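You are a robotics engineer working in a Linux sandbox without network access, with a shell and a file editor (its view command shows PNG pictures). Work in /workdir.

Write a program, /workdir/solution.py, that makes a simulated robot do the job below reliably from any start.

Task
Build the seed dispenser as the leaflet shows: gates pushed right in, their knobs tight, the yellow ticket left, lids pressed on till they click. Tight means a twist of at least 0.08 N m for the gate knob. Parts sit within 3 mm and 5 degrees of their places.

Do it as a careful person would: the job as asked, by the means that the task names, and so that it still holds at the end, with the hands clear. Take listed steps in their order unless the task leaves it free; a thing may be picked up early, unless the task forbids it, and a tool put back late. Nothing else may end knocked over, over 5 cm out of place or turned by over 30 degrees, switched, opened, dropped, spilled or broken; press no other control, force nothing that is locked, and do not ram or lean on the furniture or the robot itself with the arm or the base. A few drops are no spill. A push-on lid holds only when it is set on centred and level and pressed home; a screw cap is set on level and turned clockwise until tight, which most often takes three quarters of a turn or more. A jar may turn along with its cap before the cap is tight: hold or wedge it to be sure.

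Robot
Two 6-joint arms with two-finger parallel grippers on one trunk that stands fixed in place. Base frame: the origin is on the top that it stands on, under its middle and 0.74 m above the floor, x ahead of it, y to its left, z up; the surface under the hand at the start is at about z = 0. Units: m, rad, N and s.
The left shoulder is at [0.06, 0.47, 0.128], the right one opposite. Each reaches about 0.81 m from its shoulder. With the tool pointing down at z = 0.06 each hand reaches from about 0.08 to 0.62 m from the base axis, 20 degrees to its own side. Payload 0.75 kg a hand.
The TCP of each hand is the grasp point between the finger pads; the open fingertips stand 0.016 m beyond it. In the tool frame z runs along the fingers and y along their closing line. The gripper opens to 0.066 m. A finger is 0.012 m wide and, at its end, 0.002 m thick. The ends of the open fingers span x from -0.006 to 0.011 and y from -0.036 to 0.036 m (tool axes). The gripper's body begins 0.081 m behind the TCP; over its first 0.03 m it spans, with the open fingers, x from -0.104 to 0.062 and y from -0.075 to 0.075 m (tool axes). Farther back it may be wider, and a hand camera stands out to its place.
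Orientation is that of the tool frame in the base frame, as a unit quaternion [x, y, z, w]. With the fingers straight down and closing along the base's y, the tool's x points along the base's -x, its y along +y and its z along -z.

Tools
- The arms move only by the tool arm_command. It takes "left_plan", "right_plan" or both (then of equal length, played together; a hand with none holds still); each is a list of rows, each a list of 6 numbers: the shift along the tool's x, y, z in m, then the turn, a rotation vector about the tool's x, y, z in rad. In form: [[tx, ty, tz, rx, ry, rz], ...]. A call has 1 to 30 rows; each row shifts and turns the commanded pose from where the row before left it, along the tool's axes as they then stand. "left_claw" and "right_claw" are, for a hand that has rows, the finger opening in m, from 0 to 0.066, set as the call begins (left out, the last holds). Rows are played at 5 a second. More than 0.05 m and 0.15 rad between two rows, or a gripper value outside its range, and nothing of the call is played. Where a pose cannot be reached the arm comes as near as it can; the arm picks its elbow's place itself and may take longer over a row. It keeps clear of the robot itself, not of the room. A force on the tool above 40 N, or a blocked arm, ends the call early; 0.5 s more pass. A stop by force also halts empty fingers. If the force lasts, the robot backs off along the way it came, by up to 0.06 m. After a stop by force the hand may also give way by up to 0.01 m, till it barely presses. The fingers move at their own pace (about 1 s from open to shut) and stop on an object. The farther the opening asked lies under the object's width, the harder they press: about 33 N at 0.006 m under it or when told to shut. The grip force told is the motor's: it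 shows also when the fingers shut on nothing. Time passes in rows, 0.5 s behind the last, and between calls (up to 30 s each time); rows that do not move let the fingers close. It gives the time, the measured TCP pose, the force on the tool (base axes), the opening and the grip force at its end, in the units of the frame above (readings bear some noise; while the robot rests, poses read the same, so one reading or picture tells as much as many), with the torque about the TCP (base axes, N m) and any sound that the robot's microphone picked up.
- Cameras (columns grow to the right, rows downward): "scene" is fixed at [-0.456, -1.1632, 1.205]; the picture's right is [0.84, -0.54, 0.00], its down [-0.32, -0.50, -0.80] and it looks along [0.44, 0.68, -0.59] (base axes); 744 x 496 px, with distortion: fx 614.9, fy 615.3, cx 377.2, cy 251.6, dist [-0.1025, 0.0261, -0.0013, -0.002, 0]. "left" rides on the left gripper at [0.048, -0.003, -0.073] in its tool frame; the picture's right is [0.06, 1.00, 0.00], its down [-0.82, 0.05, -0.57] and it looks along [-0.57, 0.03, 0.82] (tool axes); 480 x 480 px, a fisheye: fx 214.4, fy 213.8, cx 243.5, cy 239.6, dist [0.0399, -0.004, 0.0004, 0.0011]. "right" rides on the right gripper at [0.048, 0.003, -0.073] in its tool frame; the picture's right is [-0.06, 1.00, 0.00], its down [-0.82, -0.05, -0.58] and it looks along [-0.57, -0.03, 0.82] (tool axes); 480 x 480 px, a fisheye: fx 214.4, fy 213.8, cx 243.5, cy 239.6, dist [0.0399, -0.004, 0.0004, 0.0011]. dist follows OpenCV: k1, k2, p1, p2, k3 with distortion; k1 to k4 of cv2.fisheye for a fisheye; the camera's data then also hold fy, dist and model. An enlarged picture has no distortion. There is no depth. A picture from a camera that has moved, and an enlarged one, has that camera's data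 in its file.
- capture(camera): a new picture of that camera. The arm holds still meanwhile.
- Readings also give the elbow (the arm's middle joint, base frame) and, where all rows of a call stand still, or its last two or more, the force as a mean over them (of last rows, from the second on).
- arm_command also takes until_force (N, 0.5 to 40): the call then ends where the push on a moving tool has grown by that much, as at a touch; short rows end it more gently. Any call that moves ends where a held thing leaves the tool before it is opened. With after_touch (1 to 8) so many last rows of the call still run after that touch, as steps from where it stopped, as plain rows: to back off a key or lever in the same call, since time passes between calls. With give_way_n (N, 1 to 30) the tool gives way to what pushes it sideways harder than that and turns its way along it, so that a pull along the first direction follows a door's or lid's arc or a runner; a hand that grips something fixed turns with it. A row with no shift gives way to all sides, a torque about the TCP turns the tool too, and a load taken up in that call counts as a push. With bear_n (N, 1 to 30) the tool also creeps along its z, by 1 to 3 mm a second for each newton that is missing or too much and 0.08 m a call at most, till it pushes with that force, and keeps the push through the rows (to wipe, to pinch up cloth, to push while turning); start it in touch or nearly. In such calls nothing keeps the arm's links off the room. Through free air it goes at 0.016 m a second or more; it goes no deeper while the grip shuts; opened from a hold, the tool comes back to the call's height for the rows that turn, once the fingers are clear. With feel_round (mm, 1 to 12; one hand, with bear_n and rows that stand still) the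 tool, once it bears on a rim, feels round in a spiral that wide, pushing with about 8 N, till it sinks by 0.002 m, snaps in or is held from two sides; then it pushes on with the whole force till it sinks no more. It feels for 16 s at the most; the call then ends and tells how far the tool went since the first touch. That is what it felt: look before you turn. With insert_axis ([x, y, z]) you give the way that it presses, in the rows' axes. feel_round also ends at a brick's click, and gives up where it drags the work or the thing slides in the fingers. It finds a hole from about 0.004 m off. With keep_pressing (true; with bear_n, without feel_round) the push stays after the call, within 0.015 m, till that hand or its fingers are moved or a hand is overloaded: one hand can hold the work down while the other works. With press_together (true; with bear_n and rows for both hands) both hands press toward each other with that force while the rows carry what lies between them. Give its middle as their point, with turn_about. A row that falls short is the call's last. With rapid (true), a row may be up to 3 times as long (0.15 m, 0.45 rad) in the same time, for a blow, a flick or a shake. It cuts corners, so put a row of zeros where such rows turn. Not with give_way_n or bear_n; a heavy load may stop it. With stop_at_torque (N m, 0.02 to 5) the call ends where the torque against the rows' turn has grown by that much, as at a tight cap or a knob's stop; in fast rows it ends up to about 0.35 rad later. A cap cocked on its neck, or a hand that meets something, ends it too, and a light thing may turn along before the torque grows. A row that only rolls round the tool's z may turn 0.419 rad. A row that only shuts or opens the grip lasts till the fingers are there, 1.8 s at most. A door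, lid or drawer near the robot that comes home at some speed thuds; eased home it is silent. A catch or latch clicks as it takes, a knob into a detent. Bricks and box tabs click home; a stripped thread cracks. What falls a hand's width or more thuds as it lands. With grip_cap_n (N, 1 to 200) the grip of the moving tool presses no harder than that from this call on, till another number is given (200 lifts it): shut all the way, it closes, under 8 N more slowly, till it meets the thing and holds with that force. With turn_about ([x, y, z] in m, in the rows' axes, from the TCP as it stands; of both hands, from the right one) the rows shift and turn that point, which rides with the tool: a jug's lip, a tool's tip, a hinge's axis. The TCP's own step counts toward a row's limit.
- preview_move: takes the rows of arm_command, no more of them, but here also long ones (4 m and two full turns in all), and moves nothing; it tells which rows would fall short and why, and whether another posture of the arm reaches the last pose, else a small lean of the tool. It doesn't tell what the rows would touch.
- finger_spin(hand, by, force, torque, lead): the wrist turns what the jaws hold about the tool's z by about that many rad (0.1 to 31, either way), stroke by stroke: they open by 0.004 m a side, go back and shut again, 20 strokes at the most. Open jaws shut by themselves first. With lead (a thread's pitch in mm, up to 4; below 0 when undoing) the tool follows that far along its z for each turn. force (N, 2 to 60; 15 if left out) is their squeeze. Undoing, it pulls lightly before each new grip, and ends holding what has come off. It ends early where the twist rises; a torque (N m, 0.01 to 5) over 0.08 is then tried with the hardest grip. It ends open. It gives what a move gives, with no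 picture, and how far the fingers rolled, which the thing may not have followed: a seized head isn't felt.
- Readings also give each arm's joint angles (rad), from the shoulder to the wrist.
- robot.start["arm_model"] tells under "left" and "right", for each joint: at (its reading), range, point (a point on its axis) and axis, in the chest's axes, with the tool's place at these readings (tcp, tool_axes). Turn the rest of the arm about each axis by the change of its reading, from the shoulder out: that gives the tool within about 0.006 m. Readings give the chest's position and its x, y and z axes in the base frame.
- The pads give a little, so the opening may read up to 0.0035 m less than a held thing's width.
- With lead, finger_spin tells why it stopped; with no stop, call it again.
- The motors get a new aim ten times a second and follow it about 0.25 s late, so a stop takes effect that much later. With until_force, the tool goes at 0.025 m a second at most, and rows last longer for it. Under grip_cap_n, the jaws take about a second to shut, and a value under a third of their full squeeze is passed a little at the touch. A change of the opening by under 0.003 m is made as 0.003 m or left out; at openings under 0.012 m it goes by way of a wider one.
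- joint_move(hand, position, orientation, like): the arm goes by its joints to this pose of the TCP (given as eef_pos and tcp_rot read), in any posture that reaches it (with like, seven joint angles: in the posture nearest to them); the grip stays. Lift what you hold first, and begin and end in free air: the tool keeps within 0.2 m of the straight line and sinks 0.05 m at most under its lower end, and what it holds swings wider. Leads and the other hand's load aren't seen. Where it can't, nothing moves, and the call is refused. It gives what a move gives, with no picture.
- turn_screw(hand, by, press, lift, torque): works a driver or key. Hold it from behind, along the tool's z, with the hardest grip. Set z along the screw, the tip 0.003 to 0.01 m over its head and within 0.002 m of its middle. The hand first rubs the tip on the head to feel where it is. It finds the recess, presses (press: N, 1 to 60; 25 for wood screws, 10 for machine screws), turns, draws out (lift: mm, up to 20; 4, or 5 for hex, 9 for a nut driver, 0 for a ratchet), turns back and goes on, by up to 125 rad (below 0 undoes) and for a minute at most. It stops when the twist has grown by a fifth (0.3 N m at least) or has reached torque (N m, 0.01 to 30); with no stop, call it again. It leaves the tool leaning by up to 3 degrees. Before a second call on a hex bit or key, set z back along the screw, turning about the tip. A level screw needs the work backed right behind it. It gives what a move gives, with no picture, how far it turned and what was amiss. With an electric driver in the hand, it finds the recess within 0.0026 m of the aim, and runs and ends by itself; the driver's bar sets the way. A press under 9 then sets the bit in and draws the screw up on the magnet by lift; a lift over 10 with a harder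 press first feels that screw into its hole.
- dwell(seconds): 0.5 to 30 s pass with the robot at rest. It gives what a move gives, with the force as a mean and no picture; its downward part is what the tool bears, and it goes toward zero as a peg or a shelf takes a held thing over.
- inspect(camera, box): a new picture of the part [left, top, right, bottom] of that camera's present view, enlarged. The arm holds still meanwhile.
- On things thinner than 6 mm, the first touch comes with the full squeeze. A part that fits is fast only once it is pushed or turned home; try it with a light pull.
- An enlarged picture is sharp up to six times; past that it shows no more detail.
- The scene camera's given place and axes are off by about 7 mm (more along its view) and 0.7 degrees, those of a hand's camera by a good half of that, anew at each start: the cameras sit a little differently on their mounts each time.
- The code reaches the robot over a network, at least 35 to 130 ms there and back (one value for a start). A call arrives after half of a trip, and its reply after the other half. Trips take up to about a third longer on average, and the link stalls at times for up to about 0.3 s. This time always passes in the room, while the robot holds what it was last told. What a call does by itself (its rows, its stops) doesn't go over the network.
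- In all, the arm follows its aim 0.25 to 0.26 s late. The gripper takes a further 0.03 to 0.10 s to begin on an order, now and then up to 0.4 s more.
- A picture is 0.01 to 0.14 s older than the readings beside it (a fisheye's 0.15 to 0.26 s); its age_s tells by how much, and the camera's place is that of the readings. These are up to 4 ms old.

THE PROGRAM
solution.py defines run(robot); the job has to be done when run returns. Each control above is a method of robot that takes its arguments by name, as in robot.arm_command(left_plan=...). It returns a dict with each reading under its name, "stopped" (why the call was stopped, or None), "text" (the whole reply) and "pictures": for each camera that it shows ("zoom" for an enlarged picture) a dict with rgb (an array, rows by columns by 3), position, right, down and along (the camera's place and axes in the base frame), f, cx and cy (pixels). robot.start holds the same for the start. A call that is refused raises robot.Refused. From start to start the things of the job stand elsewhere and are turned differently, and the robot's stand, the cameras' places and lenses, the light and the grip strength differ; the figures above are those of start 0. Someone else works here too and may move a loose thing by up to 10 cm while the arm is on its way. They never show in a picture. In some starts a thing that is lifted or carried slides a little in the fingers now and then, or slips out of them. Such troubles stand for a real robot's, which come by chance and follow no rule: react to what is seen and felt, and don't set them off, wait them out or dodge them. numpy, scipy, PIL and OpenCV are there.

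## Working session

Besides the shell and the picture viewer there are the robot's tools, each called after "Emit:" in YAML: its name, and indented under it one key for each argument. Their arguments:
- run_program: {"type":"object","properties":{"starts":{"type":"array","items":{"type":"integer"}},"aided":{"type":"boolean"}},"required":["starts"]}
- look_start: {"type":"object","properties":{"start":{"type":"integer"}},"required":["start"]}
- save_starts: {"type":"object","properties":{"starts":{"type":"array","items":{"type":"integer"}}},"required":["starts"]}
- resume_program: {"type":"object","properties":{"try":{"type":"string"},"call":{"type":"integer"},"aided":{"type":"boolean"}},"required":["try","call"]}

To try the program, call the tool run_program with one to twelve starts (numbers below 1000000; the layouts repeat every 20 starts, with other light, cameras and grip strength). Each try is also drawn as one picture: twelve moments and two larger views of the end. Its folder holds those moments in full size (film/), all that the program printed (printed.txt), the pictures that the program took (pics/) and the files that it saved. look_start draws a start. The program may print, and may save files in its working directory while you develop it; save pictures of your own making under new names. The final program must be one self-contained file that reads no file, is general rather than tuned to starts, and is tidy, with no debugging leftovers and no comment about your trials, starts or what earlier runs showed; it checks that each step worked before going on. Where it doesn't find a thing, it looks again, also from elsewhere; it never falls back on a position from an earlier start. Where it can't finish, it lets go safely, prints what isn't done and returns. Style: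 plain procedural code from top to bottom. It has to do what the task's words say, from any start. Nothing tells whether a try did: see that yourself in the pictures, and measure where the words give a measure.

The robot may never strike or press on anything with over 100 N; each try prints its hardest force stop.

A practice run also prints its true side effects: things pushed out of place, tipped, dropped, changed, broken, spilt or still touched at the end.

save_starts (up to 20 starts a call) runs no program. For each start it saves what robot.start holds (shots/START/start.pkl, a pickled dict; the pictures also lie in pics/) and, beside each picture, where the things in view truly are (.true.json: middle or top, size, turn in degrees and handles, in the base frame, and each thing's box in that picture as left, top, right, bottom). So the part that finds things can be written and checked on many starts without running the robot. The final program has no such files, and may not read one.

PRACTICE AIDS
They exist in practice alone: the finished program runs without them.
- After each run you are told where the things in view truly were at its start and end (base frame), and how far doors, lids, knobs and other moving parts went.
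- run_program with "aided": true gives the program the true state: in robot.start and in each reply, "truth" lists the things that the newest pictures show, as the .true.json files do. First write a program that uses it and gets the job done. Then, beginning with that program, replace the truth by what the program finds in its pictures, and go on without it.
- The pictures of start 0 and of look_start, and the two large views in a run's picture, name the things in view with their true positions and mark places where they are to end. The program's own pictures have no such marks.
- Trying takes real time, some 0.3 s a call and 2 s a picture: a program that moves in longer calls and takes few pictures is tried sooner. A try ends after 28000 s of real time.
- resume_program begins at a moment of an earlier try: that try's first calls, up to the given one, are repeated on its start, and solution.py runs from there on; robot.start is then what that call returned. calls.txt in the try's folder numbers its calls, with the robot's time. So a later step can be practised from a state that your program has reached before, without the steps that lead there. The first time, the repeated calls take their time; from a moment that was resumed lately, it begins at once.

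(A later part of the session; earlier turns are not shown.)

```bash
cd /workdir && cat dev/lg.sh; ls runs/047_start18; dev/lg.sh 047_start18 333 365 220 | head -150
```

```text
#!/bin/bash
# lg.sh RUN FROM TO
grep -v "stops so far" /workdir/runs/$1/log.txt | awk -F'[][ ]' -v a=$2 -v b=$3 '$2>=a && $2<=b' | cut -c1-${4:-200}
calls.txt
ck
film
film.png
log.txt
moves.pkl
ov
ph
pics
printed.txt
solution.py
[333 427s] RECOVER {'left': (['grid'], 0.0476), 'right': ([], 0.066)} {'foot'}
[333 427s] CHECKPOINT trouble call 333 real 521 cpu 0
[339 435s] FIND AGAIN foot [428. 143.  -0.   0.   0.   1.]
[340 437s] PRINT Trouble: the left arm was stopped: stopped in row 4 (left hand): the force on the tool passed its limit at 40 N (the readings are from after the stop); the commanded pose is now the measured one.
[340 437s] RECOVER {'left': (['grid'], 0.049), 'right': ([], 0.066)} {'foot'}
[340 437s] CHECKPOINT trouble call 340 real 540 cpu 1
[346 444s] FIND AGAIN foot [428. 143.  -0.   0.   0.   1.]
[350 458s]   accept #1 r bracket m=0.46 n=974 d [-0.3 -1.5 -0.3 -0.1  0.2  0. ] sd [1.8 2.2 1.9 0.3 0.3 0.4]
[350 458s]   accept #2 r hopper 2 m=0.40 n=1120 d [ 0.5 -1.1  0.8  0.1 -0.  -0.1] sd [1.3 1.3 1.2 0.2 0.2 0.4]
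[350 458s]   NO MATCH #3 r ['block'] (np.float64(0.34), 279)
[350 458s]   accept #4 r gate 1 m=0.59 n=298 d [-0.2  0.8  0.4  0.1  0.  -0.1] sd [0.7 0.8 0.6 0.2 0.2 0.3]
[350 458s] STRAY #5 foot [428. 143.   1.] 0.12 ['0.57/0.51 [405. 149.  56.] [-0.  1. 11.]', '0.52/0.47 [404. 144.  60.] [-2. -1. 11.]', '0.48/0.46 [402. 146.  68.] [ 1.  1. 11.]']
[352 464s]   accept #6 r bracket m=0.48 n=974 d [ 0.   0.3  0.5  0.   0.2 -0.1] sd [0.7 0.7 0.7 0.2 0.2 0.3]
[352 464s]   accept #7 r hopper 2 m=0.40 n=1272 d [ 0.1  0.6 -0.3  0.2  0.  -0. ] sd [0.6 0.6 0.7 0.2 0.2 0.3]
[352 464s]   NO MATCH #8 r ['block'] (np.float64(0.33), 272)
[352 464s]   accept #9 r gate 1 m=0.58 n=302 d [-0.1  0.8  0.5  0.1  0.  -0.1] sd [0.5 0.5 0.5 0.2 0.2 0.3]
[352 464s]   accept #10 r gate 2 m=0.62 n=157 d [-0.3  1.   0.1  0.  -0.1  0.1] sd [0.5 0.5 0.5 0.2 0.2 0.3]
[352 464s] STRAY #11 foot [405. 149.   1.] 0.04 ['0.57/0.53 [405. 149.  57.] [-0.  1. 11.]', '0.49/0.47 [401. 143.  62.] [-2. -1. 10.]', '0.47/0.45 [401. 145.  69.] [ 1.  1. 11.]']
[354 473s]   accept #12 r block m=0.60 n=272 d [-2.6  1.3 -0.7 -0.2  0.1  0.2] sd [3.1 1.8 2.4 0.3 0.3 0.4]
[354 473s] STRAY #13 foot [405. 149.   1.] 0.04 ['0.64/0.65 [404. 145.  64.] [ 0.  0. 11.]', '0.50/0.49 [402. 141.  68.] [ 0.  1. 11.]', '0.39/0.36 [387. 142.  65.] [ 0. -1. 11.]']
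[354 473s]   accept #14 r foot m=0.62 n=2370 d [ 0.5  0.1  1.3  0.  -0.1 -0. ] sd [3.5 3.5 0.8 0.2 0.2 3. ]
[354 473s] EXAMINE True
[354 473s] FOUND foot [404. 146.   0.   0.  -0.  11.]
[354 473s] CHECKPOINT found foot call 354 real 617 cpu 20
[354 473s] RECOVER {'left': (['grid'], 0.0486), 'right': ([], 0.066)} set()
[354 473s] CHECKPOINT trouble call 354 real 617 cpu 20
[359 487s] STEP panel -1
[359 487s] CHECKPOINT done panel -1 call 359 real 637 cpu 20
[359 487s] STEP panel 1
[359 487s] CHECKPOINT done panel 1 call 359 real 637 cpu 20
[359 487s] STEP pan 0
[359 487s] CHECKPOINT done pan 0 call 359 real 637 cpu 20
[359 487s] STEP grid 0
[359 487s]   PLAN grid inf cpu 21
[359 487s] PRINT Trouble: no hand can take the grid.
[359 487s] RECOVER {'left': (['grid'], 0.0486), 'right': ([], 0.066)} set()
[359 487s] CHECKPOINT trouble call 359 real 638 cpu 21
[364 495s] STEP grid 0
[364 495s]   PLAN grid inf cpu 22
[364 495s] PRINT Trouble: no hand can take the grid.
[364 495s] RECOVER {'left': (['grid'], 0.0486), 'right': ([], 0.066)} set()
[364 495s] CHECKPOINT trouble call 364 real 649 cpu 22
```

View /workdir/runs/047_start18/film.png

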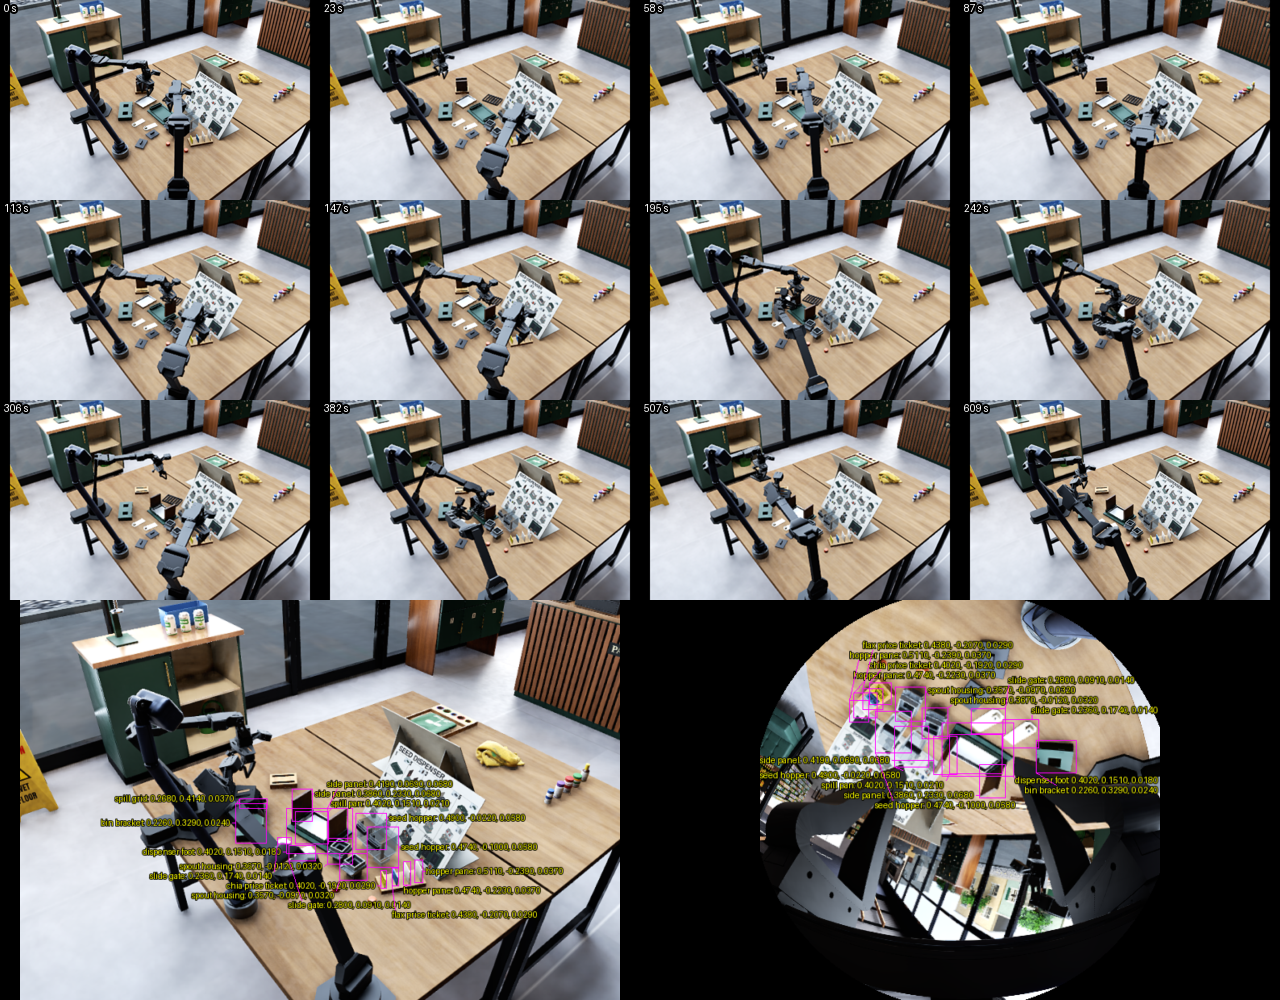

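```bash
cd /workdir && cat src/i_plan.py src/j_take.py
```

```text
# ---------------------------------------------------------------- the leaflet, and how to hold each part

# The steps in their order: the kind of part and its side (1 left, -1 right, 0 middle).
LEAFLET = [("panel", -1), ("panel", 1), ("pan", 0), ("grid", 0), ("bracket", 0)] + \
          [(kind, side) for kind in ("spout", "gate", "knob", "hopper", "pane", "ticket", "lid") for side in (-1, 1)]

# For each kind: what takes it, its place in that (mm), how deep it goes in (mm) and how hard it is pressed home (N).
SEATS = {"panel": ("foot", (0, 84, 12), 24, 9), "pan": ("foot", (0, 0, 12), 5, 2), "grid": ("pan", (0, 0, 4), 14, 2),
         "bracket": ("foot", (0, 0, 99), 25, 10), "spout": ("bracket", (0, 45, -6), 36, 7),
         "gate": ("spout", (-27, 0, 39.8), 60, 0), "knob": ("gate", (-36, 0, 17.8), 9.2, 0),
         "hopper": ("spout", (0, 0, 49), 15, 8), "pane": ("hopper", (-22, 0, 43.5), 71.5, 0),
         "ticket": ("hopper", (-42.6, 0, 92), 12, 2), "lid": ("hopper", (0, 0, 108.5), 6.5, 0)}

APPROACHES = {"pan": 135, "grid": 135, "lid": 35}

# The steps by which a tip enters a mouth: how far before it, and how much too high (mm).
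# The gate comes in high and is then laid on the shelf in front of its slot.
STRAIGHT_IN = [(6, 0), (4, 0), (2, 0), (0, 0), (-2, 0), (-4, 0)]
ENTRIES = {"gate": [(5, 3), (1, 3), (-3, 3), (-5, 1.5), (-6, 0), (-7, -0.7), (-10, -0.5), (-13, -0.3), (-16, 0)],
           "knob": [(6, 0), (4, 0), (2, 0), (0, 0), (-1.2, 0), (-3.5, 0)]}

# Where the pads may pinch each kind (x, y, z in mm), the hand's yaw there, the width held and the opening before.
GRIPS = {"panel": [(0, 0, 98, 0, 12, 30)],
         "pan": [(-48.9, 0, 12.5, -90, 2.2, 18), (48.9, 0, 12.5, -90, 2.2, 18)],
         "grid": [(0, 0, 8, 0, 46.4, 58), (-18, 0, 8, 0, 46.4, 58)],
         "bracket": [(0, 0, 23, 0, 52.6, 66)],
         "spout": [(0, 0, 59, 0, 49, 66), (0, 0, 59, -90, 49, 66)],
         "gate": [(-36, 0, 11, 0, 15.7, 30)],
         "knob": [(-4, 0, 11, 0, 25, 42)],
         "hopper": [(0, 0, 103, 0, 58, 66), (36.5, 0, 105, -90, 3, 20), (8, -27.5, 105, 0, 3, 20), (8, 27.5, 105, 0, 3, 20)],
         "pane": [(0, 2, 57, -90, 3, 13)],
         "ticket": [(0, 4, 38, -90, 3, 16)],
         "lid": [(0, 0, 17, 0, 6.9, 24)]}
# More places for the pads, on parts that have toppled: with the fingers closing across the part, and along its height.
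SPARE_GRIPS = {"spout": [(0, 0, 42.5, 0, 56, 66), (0, 0, 18, 0, 36, 54), (0, 0, 18, -90, 36, 54)]
               + [(s * x, s * y, 57, yaw, 4, 20) for s in SIDES for x, y, yaw in ((0, 22.5, 0), (22.5, 0, -90))],
               "hopper": [(12, 0, 75, 0, 58, 66), (0, 0, 8, 0, 40, 58), (0, 0, 8, -90, 40, 58), (-42.6, 0, 96, 0, 50, 64)]
               + [(s * x, s * y, 7, yaw, 3, 18) for s in SIDES for x, y, yaw in ((0, 18.5, 0), (18.5, 0, -90))],
               "panel": [(x, 0, z, 0, 12, 25) for x, z in ((0, 104), (18, 104), (38, 56), (38, 80), (36, 103))],
               "knob": [(0, 0, 9.5, 0, 25, 42)]}
LENGTHWISE_GRIPS = {"spout": [(s * x, s * y, 50, 0, 28, 44) for s in SIDES for x, y in ((0, 24.5), (24.5, 0))],
                    "hopper": [(-44.5, 0, 96.2, 0, 15.5, 30)], "knob": [(0, 0, 9.5, 0, 19, 36)],
                    "bracket": [(-40, 0, 22.7, 0, 14.5, 32), (43, 0, 31.7, 0, 32.5, 48)]}
# The flat parts are passed from hand to hand, and the giver holds them low on one side.
GIVING_GRIPS = {"pane": [(0, -19, 38, 90, 3, 16)], "ticket": [(0, -16, 22, 90, 3, 16)]}
SAME_WHEN_TURNED = {"panel": 180, "pan": 180, "grid": 180, "pane": 180, "lid": 180, "knob": 30}


def seat_for(kind, side):
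    holder, (x, y, z), depth, force = SEATS[kind]
    return SimpleNamespace(kind=kind, side=side, holder=state.mounted.get((holder, side)) or state.mounted[holder, 0],
                           pose=pose(x * MM, side * y * MM, z * MM), depth=depth * MM, force=force,
                           drop=0.0175 if kind == "pane" else 0.0, approach=APPROACHES.get(kind, depth + 20) * MM,
                           steps=np.array(ENTRIES.get(kind, STRAIGHT_IN)) * MM, out=np.array([-1, 0, 0] if kind == "gate" else [0, 0, 1]))


def short_of(seat, distance):
    """A part's pose when it still has that far to go into its seat."""
    return where(seat.holder) @ pose(*seat.out * distance) @ seat.pose


def tool_for(name, seat, distance):
    return short_of(seat, distance) @ inv(state.value[name])


def offset_from(name, seat):
    """How far a part is from its seat: the distance still to go, the shift aside, and the turn."""
    d = untwist(inv(short_of(seat, 0)) @ where(name))
    return d[:3] @ seat.out, d[:3] - (d[:3] @ seat.out) * seat.out, d[3:]


def has_entered(name, seat, spare=0.0):
    to_go, aside, tilt = offset_from(name, seat)
    return -0.01 < to_go < seat.depth + seat.steps[-2, 0] - 0.0002 + spare \
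        and np.linalg.norm(aside) < 0.006 and np.linalg.norm(tilt[:2]) < 5.5 * DEG


def is_fast(name, seat):
    """Whether a part may have caught in its seat, so that it mustn't be pulled at."""
    return has_entered(name, seat) and (seat.kind == "knob" or state.clicked)


def is_near(name, seat):
    to_go, aside, _ = offset_from(name, seat)
    return -0.01 < to_go < seat.approach - 0.005 and np.linalg.norm(aside) < 0.02


def grips_at(places, tilts, flips=(0, 180), roll=0):
    """Ways to hold a part, each with the tool's pose in the part's frame."""
    return [SimpleNamespace(tool=pose(x * MM, y * MM, (z + (0 if roll else 2.2 * np.sin(2 * abs(tilt) * DEG))) * MM, roll=roll)
                            @ pointing(0, 0, 0, yaw + flip, tilt) @ PINCH,
                            width=width * MM, opening=opening * MM, tilt=tilt, cost=rank / 4 + roll / 60)
            for rank, (x, y, z, yaw, width, opening) in enumerate(places) for flip in flips for tilt in tilts]


@cache
def all_grips(kind):
    """The ways to hold a kind of part from any side, in which only the pads touch it."""
    part, tilts = as_obstacles([(MODELS[kind], np.eye(4))]), range(-180, 180, 10)
    grips = grips_at(GRIPS[kind] + SPARE_GRIPS.get(kind, []), tilts) + grips_at(LENGTHWISE_GRIPS.get(kind, []), tilts, roll=90)
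    return [grip for grip in grips
            if all(clearance(hand_bodies(grip.tool, opening), part, 0.002, False) > 0 for opening in (grip.opening, grip.width + 0.002))]


def hold_on(name):
    """The grip in which a part now truly lies."""
    return SimpleNamespace(tool=inv(state.value[name]), opening=state.grip[state.parent[name]].opening, cost=0)


def turns_of(kind):
    """The turns that leave a kind of part just as it was."""
    flips = [np.eye(4)] + [pose(0, 0, 0.112, roll=180)] * (kind == "panel")
    return [flip @ pose(yaw=yaw) for flip in flips for yaw in range(0, 360, SAME_WHEN_TURNED.get(kind, 360))]


def awkward(q):
    """How near postures come to a stretched arm, a straight wrist or a joint's end."""
    return 12 * (1.0 - q[..., 2]).clip(0) ** 2 + 6 * (0.7 - q[..., 4]).clip(0) ** 2 + 20 * (q[..., 4] - 1.9).clip(0) ** 2 \
        + 0.1 * q[..., 5] ** 2 + 6 * (np.abs(q[..., 5]) - 2.4).clip(0) ** 2


def strain(hand, poses, opening, obstacles, margin=0.007):
    """How hard it is for the empty hand to work at some tool poses; infinite where it can't."""
    worst = 0.0
    for T in poses:
        q = joints_to(hand, T)
        if q is None or is_folded(hand, q):
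            return np.inf
        bodies = hand_bodies(T, opening)
        fingers, rest = clearance(bodies[:2], obstacles), clearance(bodies[2:] + link_bodies(hand, q), obstacles)
        if fingers < min(0.001, margin) or rest < margin:
            return np.inf
        worst = max(worst, awkward(q) + 100 * (0.02 - rest) + 300 * max(0, 0.004 - fingers))
    return worst


def strain_at(hand, T, grip, obstacles, margin=0.007):
    """The strain of taking or leaving a part that lies at T. It counts against a grip that it has been tried in vain."""
    tool = T @ grip.tool
    poses = [tool, backed(tool, 0.06), raised(tool, 0.04), backed(tool, 0.025)]
    tries = sum((np.abs(untwist(inv(tool) @ other)) < np.repeat([0.01, 15 * DEG], 3)).all() for other in state.in_vain)
    return 2 * tries + leaning(tool) + (strain(hand, poses, grip.opening, obstacles, margin) if leaning(tool) < np.inf else 0)


def strain_in(seat, tool, opening, obstacles, margin):
    """The strain of putting a part into its seat with the tool at this pose in the part's frame."""
    poses = [short_of(seat, distance) @ tool for distance in (seat.drop, seat.depth, seat.approach)]
    return strain("left", poses + [backed(poses[0], 0.04)], opening, obstacles, margin)


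def mounting_grips(kind, seat, but):
    """The grips with which the left hand can put a part into its seat, each with its cost."""
    obstacles = obstacles_for("left", but, other_arm=False)
    grips = grips_at(GRIPS[kind], (0,), (0,)) if kind == "knob" else grips_at(GRIPS[kind], range(0, 51, 10))
    costs = [(grip.cost + (grip.tilt / 32) ** 2 + strain_in(seat, grip.tool, grip.opening, obstacles, 0.002), grip) for grip in grips]
    return [(cost, grip) for cost, grip in costs if cost < np.inf]


def can_mount(name, seat):
    """Whether a part can still go into its seat as it now lies in the left hand."""
    hold = hold_on(name)
    return strain_in(seat, hold.tool, hold.opening, obstacles_for("left", other_arm=False), -0.002) < np.inf


def grip_in_seat(name, seat):
    """The grip with which the left hand can take hold again of a part that it has left at its seat, or None."""
    obstacles = obstacles_for("left", [name], other_arm=False)
    costs = [(cost + strain("left", [backed(where(name) @ grip.tool, d) for d in (0, 0.06)], grip.opening, obstacles, -0.001), grip)
             for cost, grip in mounting_grips(kind_of(name), seat, [name])]
    return min([(np.inf, None)] + costs, key=lambda c: c[0])[1]


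def staging_places(name, obstacles):
    """Poses on the table, between the arms, in which a part might be set down, each with its cost."""
    rests, spots = resting_poses(kind_of(name)), []
    middle = np.array([0.27, 0.03]) if where(name)[1, 3] < 0.2 else np.array([0.3, 0.3])
    for spot in sorted(product(np.arange(0.12, 0.52, 0.02), np.arange(-0.2, 0.5, 0.02)), key=lambda s: np.linalg.norm(s - middle)):
        if len(spots) < 18 and all(np.hypot(*np.subtract(spot, other)) > 0.05 for other in spots):
            if clearance([(MODELS[kind_of(name)], pose(*spot) @ rests[0])], obstacles, floor=False) > 0.015:
                spots.append(spot)
    return [(3 * np.linalg.norm(spot - middle) + (0 if stands(rest) else 3), pose(*spot, 0, yaw) @ rest)
            for spot in spots for rest in rests for yaw in range(0, 360, 30)
            if not (stands(rest) and kind_of(name) in GIVING_GRIPS)]


def leaning(tools):
    """The cost of working with the tool off the vertical, the more so with its motor underneath."""
    lean = np.degrees(np.arccos(-tools[..., 2, 2].clip(-1, 1)))
    return np.where(lean < 72, (lean / 40) ** 2 + tools[..., 2, 0].clip(0), np.inf)


def shortest_way(cost, finish, stay):
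    """The cheapest chain of holds and places, where cost[hold, place] is that of taking or leaving the part there,
    finish that of ending in a hold and stay that of using a place. It starts at place 0, or else in hold 0."""
    onward = finish
    for moves in range(3):
        from_place = (cost + onward[:, None]).min(0)
        onward = np.minimum(finish, (cost + (from_place + stay)).min(1))
    from_place = (cost + onward[:, None]).min(0)
    chain = [((cost[:, 0] + onward).argmin(), 0)] if from_place[0] < np.inf else []
    hold = chain[0][0] if chain else 0
    while onward[hold] < finish[hold]:
        place = (cost[hold] + from_place + stay).argmin()
        chain.append((hold, place))
        hold = (cost[:, place] + onward).argmin()
        chain.append((hold, place))
    return chain, sum(cost[link] for link in chain) + sum(stay[place] for _, place in chain if place) / 2 + finish[hold]


def plan_moves(name, goals, per_move, ignoring=()):
    """Plans how to get a part into one of the holds that will do (cost, hand, grip), setting it down and taking it
    anew where needed. Tells the first step. Steps are judged by reach alone until they turn up in the best plan."""
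    kind, carrier = kind_of(name), state.parent[name]
    obstacles = obstacles_for("left", [name, *ignoring], other_arm=False)
    present = hold_on(name) if carrier in HANDS else None
    holds = [(np.inf, carrier, present)] + goals + [(np.inf, hand, grip) for hand in HANDS for grip in all_grips(kind)]
    stay, places = map(np.array, zip((np.inf, where(name)), *staging_places(name, obstacles)))
    cost = np.full((len(holds), len(places)), np.inf, np.float32)
    for row, (_, hand, grip) in zip(cost, holds):
        for turned in turns_of(kind) if grip else ():
            tools = places @ (turned @ grip.tool)
            row[:] = np.fmin(row, awkward(postures(hand, tools)) + leaning(tools) + grip.cost + 0.8)
    cost[:, 0] = np.inf if present else cost[:, 0]
    finish, chosen = np.array([final for final, _, _ in holds], np.float32), {}
    for attempt in range(2500):
        chain, total = shortest_way(cost, finish, (stay + per_move).astype(np.float32))
        if total == np.inf:
            break
        if all(link in chosen for link in chain):
            return SimpleNamespace(cost=total, name=name, hand=holds[chain[0][0]][1], grip=holds[chain[0][0]][2],
                                   pose=chosen[chain[0]], last=len(chain) == 1)
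        for hold, place in set(chain) - set(chosen):
            _, hand, grip = holds[hold]
            cost[hold, place], chosen[hold, place] = min(
                ((strain_at(hand, places[place] @ turned, grip, obstacles) + grip.cost, places[place] @ turned)
                 for turned in turns_of(kind)), key=lambda option: option[0])
            if place and clearance([(MODELS[kind], places[place])], obstacles, floor=False) < 0.012:
                stay[place] = np.inf
    return SimpleNamespace(cost=np.inf)


@cache
def meeting_places():
    """Poses between the arms in which a part may be held out, and their costs. It is best held upright."""
    turns = np.array(list(product(range(-180, 180, 30), range(-90, 91, 30), range(-90, 91, 15))))
    spots = np.array([pose(*spot) for spot in product((0.27, 0.22), (0.06, 0.0, -0.06), (0.18, 0.24))])
    places = spots[:, None] @ np.array([pose(0, 0, 0, *angles) for angles in turns])
    return places.reshape(-1, 4, 4), np.tile((np.abs(turns) - 15).clip(0).sum(1) / 25, len(spots))


def best_meeting(name, giver, hold, offers):
    """Where a hand that holds a part should hold it out, and by which of some grips (each with a cost) the other takes it."""
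    taker, (places, extra), choices = other_hand(giver), meeting_places(), []
    giving = extra + awkward(postures(giver, places @ hold.tool))
    in_place = as_obstacles(hand_bodies(hold.tool, hold.opening))
    for (cost, grip), turned in product(offers, turns_of(kind_of(name))):
        if clearance(hand_bodies(turned @ grip.tool, grip.opening), in_place, floor=False) > 0.001:
            least = giving + cost + awkward(postures(taker, places @ turned @ grip.tool))
            choices += [(least[k], cost + extra[k], places[k], grip, turned) for k in np.argsort(least)[:20] if least[k] < np.inf]
    best, room = SimpleNamespace(cost=np.inf), thing_bodies([name]) + state.furniture
    for least, cost, T, grip, turned in sorted(choices, key=lambda choice: choice[0]):
        tool = T @ hold.tool
        cost += strain(giver, [tool, backed(tool, 0.05)], hold.opening, as_obstacles(room)) if least < best.cost else np.inf
        if cost < best.cost:
            obstacles = as_obstacles(room + hand_bodies(tool, hold.opening) + link_bodies(giver, joints_to(giver, tool)))
            cost += strain(taker, [backed(T @ turned @ grip.tool, d) for d in (0, 0.06)], grip.opening, obstacles)
            best = SimpleNamespace(cost=cost, tool=tool, grip=grip, turned=turned) if cost < best.cost else best
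    return best


def giving_grips(name, mounting):
    """The grips with which the right hand can pass a flat part on to be mounted, each with its cost."""
    grips = grips_at(GIVING_GRIPS[kind_of(name)], range(30, 101, 10), (0,))
    costs = [(abs(60 - grip.tilt) / 10 + best_meeting(name, "right", grip, mounting).cost, grip) for grip in grips]
    return [(cost, grip) for cost, grip in costs if cost < np.inf]
# ---------------------------------------------------------------- taking and leaving parts

JUST_TAKEN = spread((1.5, 0.3, 1.5), (1, 2, 1))
SLIDING = spread((1, 0.1, 1), (0.3, 1.2, 0.3))
NUDGED = spread((0.7, 0.7, 0.01), (0.01, 0.01, 0.4))


def standing_on(name):
    """The thing on the table that carries a part, or the part itself."""
    return name if state.parent[name] in (None,) + HANDS else standing_on(state.parent[name])


def check_facing(view, name):
    """Makes sure which way a part faces that looks much the same from several sides."""
    turns = [np.eye(4)] + LOOKALIKES.get(kind_of(name), [])
    supports = [support_for(view, name, where(name) @ turned) for turned in turns]
    if max(supports) > supports[0] + 10:
        believe(name, state.parent[name], state.value[name] @ turns[np.argmax(supports)], spread(1.5, 1.5))
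        raise Trouble("the %s faces another way" % kind_of(name))


def look_at_loose(hand, name):
    """Learns the exact place of a part that is to be taken."""
    base = standing_on(name)
    if state.parent[base] is None:
        loosen(base, in_own_axes(where(base), NUDGED, (0, 0, 0)))
    view = photograph(hand, outline_of(with_contents(base)), 0.1)
    for thing in dict.fromkeys([base, name]):
        if not sense(view, with_contents(thing)) and state.parent[base] is None:
            raise Trouble("the %s is not where it was" % kind_of(thing), thing)
    check_facing(view, name)


def fills_grip(hand, grip, spare=0.0):
    return max(0.001, grip.width - 0.004) < opening_of(hand) < grip.width + 0.003 + spare


def check_held(hand, name):
    """Makes sure that a part is still in the fingers, and looks how it lies in them."""
    if not fills_grip(hand, state.grip[hand]):
        raise Trouble("the %s has left the fingers" % kind_of(name))
    sense_together([photograph(hand, outline_of([name]), 0.1)], name)


def close_on(hand, name, grip, turned):
    """Shuts the fingers on a part, which they draw to their middle and turn their way."""
    set_claw(hand, 0.0)
    if not fills_grip(hand, grip, 0.007 * (not stands(where(name)))):
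        raise Trouble("the fingers missed the " + kind_of(name), *([name] if state.parent[name] is None else []))
    off = untwist(PINCH @ inv(where(hand)) @ where(name) @ turned @ grip.tool @ inv(PINCH)) * [1, 0, 1, 0, 1, 0]
    state.value[name] = inv(PINCH) @ twist(off) @ PINCH @ inv(grip.tool)
    believe(name, hand, state.value[name], about_pinch(name, JUST_TAKEN))
    state.grip[hand] = grip


def grasp(hand, name, grip, turned):
    """Goes to a part, looking again on the way, and shuts the fingers on it."""
    def goal(distance):
        return backed(where(name) @ turned @ grip.tool, distance)

    travel(hand, goal(0.06), claw=grip.opening)
    look_at_loose(hand, name)
    glide(hand, goal(0.03), rest=2)
    look_at_loose(hand, name)
    nudge(hand, goal(0.024))
    nudge(hand, goal(0.019))
    glide(hand, goal(0.003), 0.006)
    steer(hand, goal(0), within=1.2, tries=3)
    close_on(hand, name, grip, turned)


def take(hand, name, grip, turned, height=0.04):
    """Picks a loose part up and lifts it clear."""
    park(other_hand(hand))
    state.in_vain.append(where(name) @ turned @ grip.tool)
    grasp(hand, name, grip, turned)
    glide(hand, raised(where(hand), height), 0.008, rest=2)
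    check_held(hand, name)
    state.in_vain.pop()


def take_aslant(name):
    """Picks up a part that lies too flat or too hemmed in for the fingers to go along its faces. They pinch
    an edge at a slant, and the part turns into line as they lift it. Tells whether there was such an edge."""
    kind, obstacles, options = kind_of(name), obstacles_for("left", other_arm=False), []
    for hand, grip, turned, slant in product(HANDS, all_grips(kind), turns_of(kind), (-32, -24, -12, 12, 24, 32)):
        turned = turned @ grip.tool @ inv(PINCH) @ pose(roll=slant) @ PINCH @ inv(grip.tool)
        cost = strain_at(hand, where(name) @ turned, grip, obstacles, 0.002) + grip.cost + abs(slant) / 12
        options.append((cost, hand, grip, turned))
    cost, hand, grip, turned = min(options, key=lambda option: option[0])
    if cost < np.inf:
        take(hand, name, grip, turned, 0.08)
    return cost < np.inf


def withdraw(hand):
    set_claw(hand, state.grip[hand].opening)
    clear = backed(where(hand), 0.045)
    glide(hand, raised(where(hand), 0.045) if joints_to(hand, clear) is None else clear, 0.009, rest=2)


def put_down(hand, name, T):
    """Sets a held part down on the table."""
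    park(other_hand(hand))
    travel(hand, raised(T, 0.03) @ inv(state.value[name]))
    loosen(name, about_pinch(name, SLIDING))
    check_held(hand, name)
    glide(hand, raised(T, 0.004) @ inv(state.value[name]), 0.006)
    for height in (0.001, -0.0015):
        nudge(hand, raised(T, height) @ inv(state.value[name]))
    relax(hand)
    if stands(T):
        believe(name, None, level(where(name)), spread((2, 2, 0.2), (0.1, 0.1, 2)))
    else:
        believe(name, None, where(name), in_own_axes(T, FALLEN, middle_of(MODELS[kind_of(name)])))
    withdraw(hand)
    look_at_loose(hand, name)


def any_hold(name):
    return [(0, hand, grip) for hand in HANDS for grip in all_grips(kind_of(name))]


def set_aside(name):
    step = plan_moves(name, any_hold(name), 0)
    if step.cost == np.inf:
        raise Trouble("there is no room to set the %s down" % kind_of(name))
    put_down(step.hand, name, step.pose)


def make_room(name, goals):
    """Moves a loose part away that keeps the hands from another. Tells whether there was one to move."""
    loose = [other for other in state.things if state.parent[other] is None and other != name and kind_of(other) in GRIPS]
    loose.sort(key=lambda other: np.linalg.norm((where(other) - where(name))[:2, 3]))
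    for count in range(1, 5):
        wanted = plan_moves(name, goals, 1.5, loose[:count])
        if wanted.cost < np.inf:
            step = plan_moves(loose[count - 1], any_hold(loose[count - 1]), 9)
            if step.cost < np.inf:
                take(step.hand, step.name, step.grip, inv(where(step.name)) @ step.pose)
                state.keep_out = [(PATCH, pose(*where(name)[:2, 3]))]
                set_aside(step.name)
                state.keep_out = []
                return True
    return False


def bring(names, goals):
    """Gets one of some like parts into one of the holds that will do, rather one that has toppled or is near the foot. Tells which."""
    def precedence(name):
        return 10 * np.linalg.norm((where(name) - where("foot"))[:2, 3]) + 30 * stands(where(name))

    for moves in range(12):
        held = [name for name in names if state.parent[name] in HANDS]
        steps = {name: plan_moves(name, goals, 1.5 + moves / 2) for name in held or names}
        step = steps[min(steps, key=lambda name: steps[name].cost + precedence(name))]
        if step.cost == np.inf:
            if held or not (make_room(names[0], goals) or take_aslant(names[0])):
                break
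        elif held:
            put_down(step.hand, step.name, step.pose)
        else:
            take(step.hand, step.name, step.grip, inv(where(step.name)) @ step.pose)
            if step.last:
                return step.name
    raise Trouble("no hand can take the " + kind_of(names[0]), *(name for name in names if state.parent[name] is None))


def hand_over(name, offers):
    """Passes a part to the other hand, which takes it by one of some grips."""
    giver = state.parent[name]
    meeting = best_meeting(name, giver, hold_on(name), offers)
    if meeting.cost == np.inf:
        raise Trouble("the hands can't meet")
    travel(giver, meeting.tool)
    loosen(name, about_pinch(name, SLIDING))
    check_held(giver, name)
    grasp(other_hand(giver), name, meeting.grip, meeting.turned)
    withdraw(giver)
    check_held(other_hand(giver), name)


def take_back(name, seat):
    """Takes hold again of a part that doesn't sit right in its seat."""
    grip = grip_in_seat(name, seat)
    if grip is None:
        state.mounted[seat.kind, seat.side] = name
        state.doubts.append(name)
        raise Trouble("the fingers can't get at the " + seat.kind)
    grasp("left", name, grip, np.eye(4))


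def draw_out(name, seat):
    """Takes a held part that is at its seat straight back out."""
    if is_near(name, seat):
        way = where(seat.holder)[:3, :3] @ seat.out * (seat.approach - offset_from(name, seat)[0])
        glide("left", pose(*way) @ where("left"), 0.006, rest=2)


def fetch(names, seat):
    """Gets one of some like parts into the left hand, held so that it can be mounted. Tells which it is."""
    kind = kind_of(names[0])
    mounting = mounting_grips(kind, seat, names)
    if not mounting:
        raise Trouble("the %s's seat is out of reach" % kind)
    for name in held_in("left") + held_in("right"):
        if name not in names:
            set_aside(name)
    for name in names:
        if state.parent[name] == seat.holder:
            take_back(name, seat)
    for name in held_in("left"):
        if is_fast(name, seat):
            return name
        draw_out(name, seat)
        if can_mount(name, seat):
            return name
    if kind not in GIVING_GRIPS:
        return bring(names, [(cost, "left", grip) for cost, grip in mounting])
    for name in held_in("left"):
        hand_over(name, giving_grips(name, mounting))
    if not held_in("right"):
        bring(names, [(cost, "right", grip) for cost, grip in giving_grips(names[0], mounting)])
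    hand_over(held_in("right")[0], mounting)
    return held_in("left")[0]
```

```bash
cd /workdir && cat src/k_fit.py
```

```text
# ---------------------------------------------------------------- fitting a held part into its seat

STIFFNESS, JOINT_STIFFNESS = 1000.0, np.array([150, 220, 320, 90, 110, 25])
THREAD, PITCH, TIGHT = 0.0068, 0.001, 0.2
# Where a gate is pushed (in its own frame), and with what (in the tool frame).
KNOB_FRONT, FINGERTIP = np.array([-48.6, 0, 26]) * MM, np.array([-1.5, 0, 16.3]) * MM


def play_of(name):
    """How far a mounted part may lie from the middle of its seat."""
    return spread((2.5, 0.4, 0.3), (0.3, 0.3, 0.8)) if kind_of(name) == "gate" else spread(0.4, 0.4)


def watch(hand, name, seat):
    """Takes the idle hand to where its camera shows a part go into its seat."""
    worker, model = other_hand(hand), MODELS[kind_of(name)]
    working = [reach_for(worker, tool_for(name, seat, d)) for d in (seat.depth + 0.005, 0.02)]
    busy = [body for q in working for body in hand_bodies(true_tool(worker, q), 0.066) + link_bodies(worker, q)]
    obstacles = obstacles_for(hand, extra=busy)
    T = short_of(seat, seat.depth)
    target = carry(T, middle_of(model) * [1, 1, 0.5])
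    choices = []
    for yaw in range(0, 121, 15):
        for tilt in (40, 55, 70, 85):
            for distance in (0.18, 0.24, 0.3):
                tool = pointing(*target, yaw_of(T) + (yaw if hand == "right" else -yaw), tilt) @ pose(-0.045, 0, 0.073 - distance)
                q = joints_to(hand, tool)
                if q is not None and q[2] > 0.6:
                    choices.append((abs(yaw - 50) / 150 + abs(tilt - 62) / 150 + distance, q, tool))
    usable = []
    for cost, q, tool in choices:
        if arm_clearance(hand, q, obstacles, 0.066) > 0.024:
            eye = carry(tool, state.value[hand + " camera"][:3, 3])
            cost -= shown_share(eye, model, T, thing_bodies([name]) + busy[:3])
            cost -= shown_share(eye, MODELS[kind_of(seat.holder)], where(seat.holder), thing_bodies([name, seat.holder]))
            usable.append((cost, q, tool))
    for _, q, tool in sorted(usable, key=lambda c: c[0])[:6]:
        if find_path(hand, q) is not None:
            return travel(hand, tool, claw=0.066)


def look_at_joint(name, seat):
    """Looks at a part and its seat with both cameras. Tells whether the part was seen."""
    built, near = ([thing for thing in with_contents(base) if not carried_by(thing, name)] for base in ("foot", seat.holder))
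    views = [photograph(hand, outline_of([name] + near)) for hand in HANDS if not state.parked[hand]]
    if not any([sense(view, body) for view in views for body in ([built] if seat.holder == "foot" else [built, near])]):
        raise Trouble("the dispenser is not where it was", "foot")
    return sense_together(views, name)


def look_at_held(name, seat):
    """The same, for a part that may have slid in the fingers."""
    loosen(name, about_pinch(name, SLIDING))
    return look_at_joint(name, seat)


def tip_of(name, seat):
    """The middle of the end of a held part that goes in first, in the tool frame."""
    return carry(state.value[name], np.where(seat.out < 0, MODELS[kind_of(name)]["high"], 0))


def line_up(hand, name, seat):
    """Brings a held part's tip to just before the mouth of its seat, by the pictures."""
    loosen("foot", NUDGED)
    if seat.holder != "foot":
        loosen(seat.holder, play_of(seat.holder))
    if not look_at_held(name, seat):
        raise Trouble("the %s doesn't show in the hand" % kind_of(name))
    if not can_mount(name, seat):
        raise Trouble("the %s has slid in the fingers" % kind_of(name))
    glide(hand, raised(tool_for(name, seat, seat.depth + 0.013), seat.steps[0, 1]), 0.006)
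    nudge(hand, raised(tool_for(name, seat, seat.depth + 0.009), seat.steps[0, 1]), tip_of(name, seat))
    look_at_joint(name, seat)


def advance(hand, name, seat, distance, high=0.0):
    """A short move to that far from the seat, but never back. Tells how far the tip stays behind, and aside."""
    distance, tip = min(distance, offset_from(name, seat)[0]), tip_of(name, seat)
    goal = raised(tool_for(name, seat, distance), high)
    nudge(hand, goal, tip)
    miss = (carry(where(hand), tip) - carry(goal, tip)) @ where(seat.holder)[:3, :3]
    return miss @ seat.out, np.linalg.norm(np.cross(miss, seat.out))


def press(hand, force):
    """Pushes down till the hand has fallen as far behind its command as that force takes."""
    start, sent = where(hand)[2, 3], 0.0
    for step in range(6):
        missing = force / STIFFNESS - sent + start - where(hand)[2, 3]
        if missing < 0.0008:
            break
        send(hand, [joints_for(hand, raised(tool_at(hand, state.aim[hand]), -missing))], 0.003, rest=1)
        sent += missing


def roll(hand, angle, step, **limit):
    """Turns the tool about its own axis, clockwise for a positive angle. Tells whether a limit stopped it."""
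    for part in np.diff(np.linspace(0, angle, 1 + int(np.ceil(abs(angle) / step / 30)))):
        count = int(np.ceil(abs(part) / step))
        if play(hand, [[0, 0, 0, 0, 0, part / count]] * count, **limit):
            return True
        state.aim[hand] = state.aim[hand] + np.eye(6)[5] * MIRROR[hand] * part
    return False


def room_to_roll(hand, way):
    """How far the wrist can still turn clockwise (way 1) or back (way -1)."""
    return way * 2.7 - MIRROR[hand][5] * state.aim[hand][5]


def feels_tight(hand):
    """Twists a little further, step by step, till the knob resists with well over the torque that is asked."""
    for step in range(10):
        roll(hand, 0.025, 0.025)
        if -np.dot(state.reply[hand + "_moment"], where(hand)[:3, 2]) > TIGHT:
            return True
    return False


def centre_on(hand, name):
    centred = where(hand).copy()
    centred[:3, 3] = (where(name) @ state.grip[hand].tool)[:3, 3]
    steer(hand, centred, within=1.2, tries=2)


def screw_on(hand, name, seat):
    """Turns a knob that sits on its stud, stroke by stroke, till it is tight. The gate slides freely, so the hand keeps its place."""
    park(other_hand(hand))
    slot, height = seat_for("gate", seat.side), min(THREAD, offset_from(name, seat)[0])
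    advance(hand, name, seat, height - 0.003)
    believe(seat.holder, slot.holder, slot.pose, play_of(seat.holder))
    for stroke in range(12):
        angle = room_to_roll(hand, 1)
        tight = roll(hand, angle, 0.3 if height > 0.003 else 0.1, stop_at_torque=0.1) and feels_tight(hand)
        height = 0 if tight else max(0, height - PITCH * angle / (2 * np.pi))
        believe(name, seat.holder, raised(seat.pose, height), spread(0.7, 0.8))
        if tight or stroke == 0:
            relax(hand)
        if tight:
            return centre_on(hand, name)
        set_claw(hand, 0.048)
        centre_on(hand, name)
        roll(hand, room_to_roll(hand, -1), 0.4)
        centre_on(hand, name)
        set_claw(hand, 0.0)
        if not fills_grip(hand, state.grip[hand]):
            raise Trouble("the knob has left the fingers")
    raise Trouble("the knob doesn't get tight")


def click_on(hand, name, seat):
    """Presses a lid harder and harder till it clicks."""
    glide(hand, tool_for(name, seat, 0), 0.003)
    brace = -2.5 * jacobian(hand, state.q[hand])[2] / JOINT_STIFFNESS
    for step in range(16):
        clicked = state.clicked
        send(hand, [state.aim[hand] + brace], 0.003, rest=1)
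        if clicked or state.reply[hand + "_force"][2] > 35:
            break
    relax(hand)
    if not state.clicked:
        raise Trouble("the lid doesn't click")


def lead_tip(hand, name, seat):
    """Leads a tip through the mouth of its seat. It makes sure of its aim just before, and gives up if it is held back."""
    held_back = 0.0
    for before, high in list(seat.steps) + [seat.steps[-1]]:
        for attempt in range(3 if 0 < before < 0.003 else 1):
            behind, aside = advance(hand, name, seat, seat.depth + before, high)
            if aside < 0.0009:
                break
        held_back = held_back + behind if behind > 0.001 else 0.0
        if held_back > 0.01 or before == seat.steps[-1, 0] and has_entered(name, seat):
            return


def lead_in(hand, name, seat):
    """Carries a held part to its seat and leads its tip in."""
    travel(hand, raised(tool_for(name, seat, seat.approach), seat.steps[0, 1]))
    if seat.approach > seat.depth + 0.03:
        look_at_joint(name, seat)
        steer(hand, tool_for(name, seat, seat.approach - 0.005), within=2)
        glide(hand, tool_for(name, seat, seat.depth + 0.027), 0.008)
    watch(other_hand(hand), name, seat)
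    for attempt in range(4):
        line_up(hand, name, seat)
        lead_tip(hand, name, seat)
        felt = has_entered(name, seat)
        if seat.kind == "gate" or not felt:
            relax(hand)
        look_at_held(name, seat)
        if has_entered(name, seat, 0.0015 * felt) and np.abs(offset_from(name, seat)[1]).max() < 0.002 + 0.0005 * attempt:
            return
        glide(hand, tool_for(name, seat, seat.depth + 0.02), 0.006, rest=2)
    raise Trouble("the %s won't go in" % seat.kind)


def slide_in(hand, name, seat):
    """Pushes a part along its seat in short steps. Where it sticks it is steered on, and where it jams it is set straight anew."""
    def to_go():
        return offset_from(name, seat)[0] - seat.drop

    jammed, jams = True, 0
    for step in range(14):
        if to_go() < 0.004:
            return
        if jammed:
            nudge(hand, tool_for(name, seat, seat.drop + to_go() + (0.002 if step else -0.001)))
        enough = max(0.004, to_go() - 0.003)
        glide(hand, pose(*-where(seat.holder)[:3, :3] @ seat.out * min(to_go(), 0.009)) @ where(hand), 0.004)
        for push in range(3):
            if to_go() > enough:
                nudge(hand, tool_for(name, seat, seat.drop + to_go() - 0.002))
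        jammed = to_go() > enough
        if jammed:
            relax(hand)
            look_at_held(name, seat)
            jams += 1
            if jams > 2 or np.abs(offset_from(name, seat)[1]).max() > 0.003:
                break
    raise Trouble("the %s jams" % seat.kind)


def sits_right(name, seat, spare=0.0):
    """Whether a part is in its seat, with none of its corners standing proud."""
    corners = corners_of(MODELS[kind_of(name)])
    proud = ((carry(inv(short_of(seat, 0)) @ where(name), corners) - corners) @ seat.out).max()
    limit = {"gate": 0.002, "pan": 0.0025, "grid": 0.004}.get(kind_of(name), 0.003)
    return proud < limit + spare and np.linalg.norm(offset_from(name, seat)[1]) < 0.003 + spare


def drive_home(hand, name, seat):
    """Takes a part that has entered its seat the rest of the way."""
    if seat.kind == "knob":
        return screw_on(hand, name, seat)
    if seat.kind == "lid":
        return click_on(hand, name, seat)
    slide_in(hand, name, seat)
    if seat.kind == "gate":
        steer(hand, tool_for(name, seat, -0.001), tip_of(name, seat), tries=2)
    else:
        glide(hand, tool_for(name, seat, seat.drop), 0.004)
        press(hand, seat.force)
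    relax(hand)
    look_at_joint(name, seat)
    if not sits_right(name, seat, 0.0015 + 1.3 * seat.drop):
        raise Trouble("the %s is stuck on its way in" % seat.kind)


def install(hand, name, seat):
    """Puts a held part into its seat, lets go of it, and looks whether it stays there."""
    if not has_entered(name, seat):
        lead_in(hand, name, seat)
    drive_home(hand, name, seat)
    believe(name, seat.holder, seat.pose, play_of(name))
    state.mounted[seat.kind, seat.side] = name
    withdraw(hand)
    if not (look_at_joint(name, seat) and sits_right(name, seat)) and seat.kind != "lid":
        del state.mounted[seat.kind, seat.side]
        raise Trouble("the %s is not in its place" % seat.kind)
    believe(name, seat.holder, seat.pose, play_of(name))


def push_gate(slot):
    """Looks whether a gate is still right in, and pushes at its knob with shut fingers until it is."""
    def tool(distance):
        return short_of(slot, distance) @ pointing(*KNOB_FRONT, -25, 30) @ pose(*-FINGERTIP)

    gate = state.mounted["gate", slot.side]
    park("right")
    travel("left", tool(0.035), claw=0.066)
    for attempt in range(4):
        believe(gate, slot.holder, slot.pose, play_of(gate))
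        seen = look_at_joint(gate, slot)
        out = offset_from(gate, slot)[0] if seen else 0.01
        if out < 0.001 + 0.0004 * attempt:
            return
        set_claw("left", 0.0)
        glide("left", tool(out + 0.007), 0.006)
        for distance in [*np.arange(out + 0.003, 0, -0.003), -0.001 - 0.0007 * attempt]:
            nudge("left", tool(distance), FINGERTIP)
        glide("left", tool(0.035), 0.004, rest=2)
        set_claw("left", 0.066)
    raise Trouble("the gate won't go right in")
```

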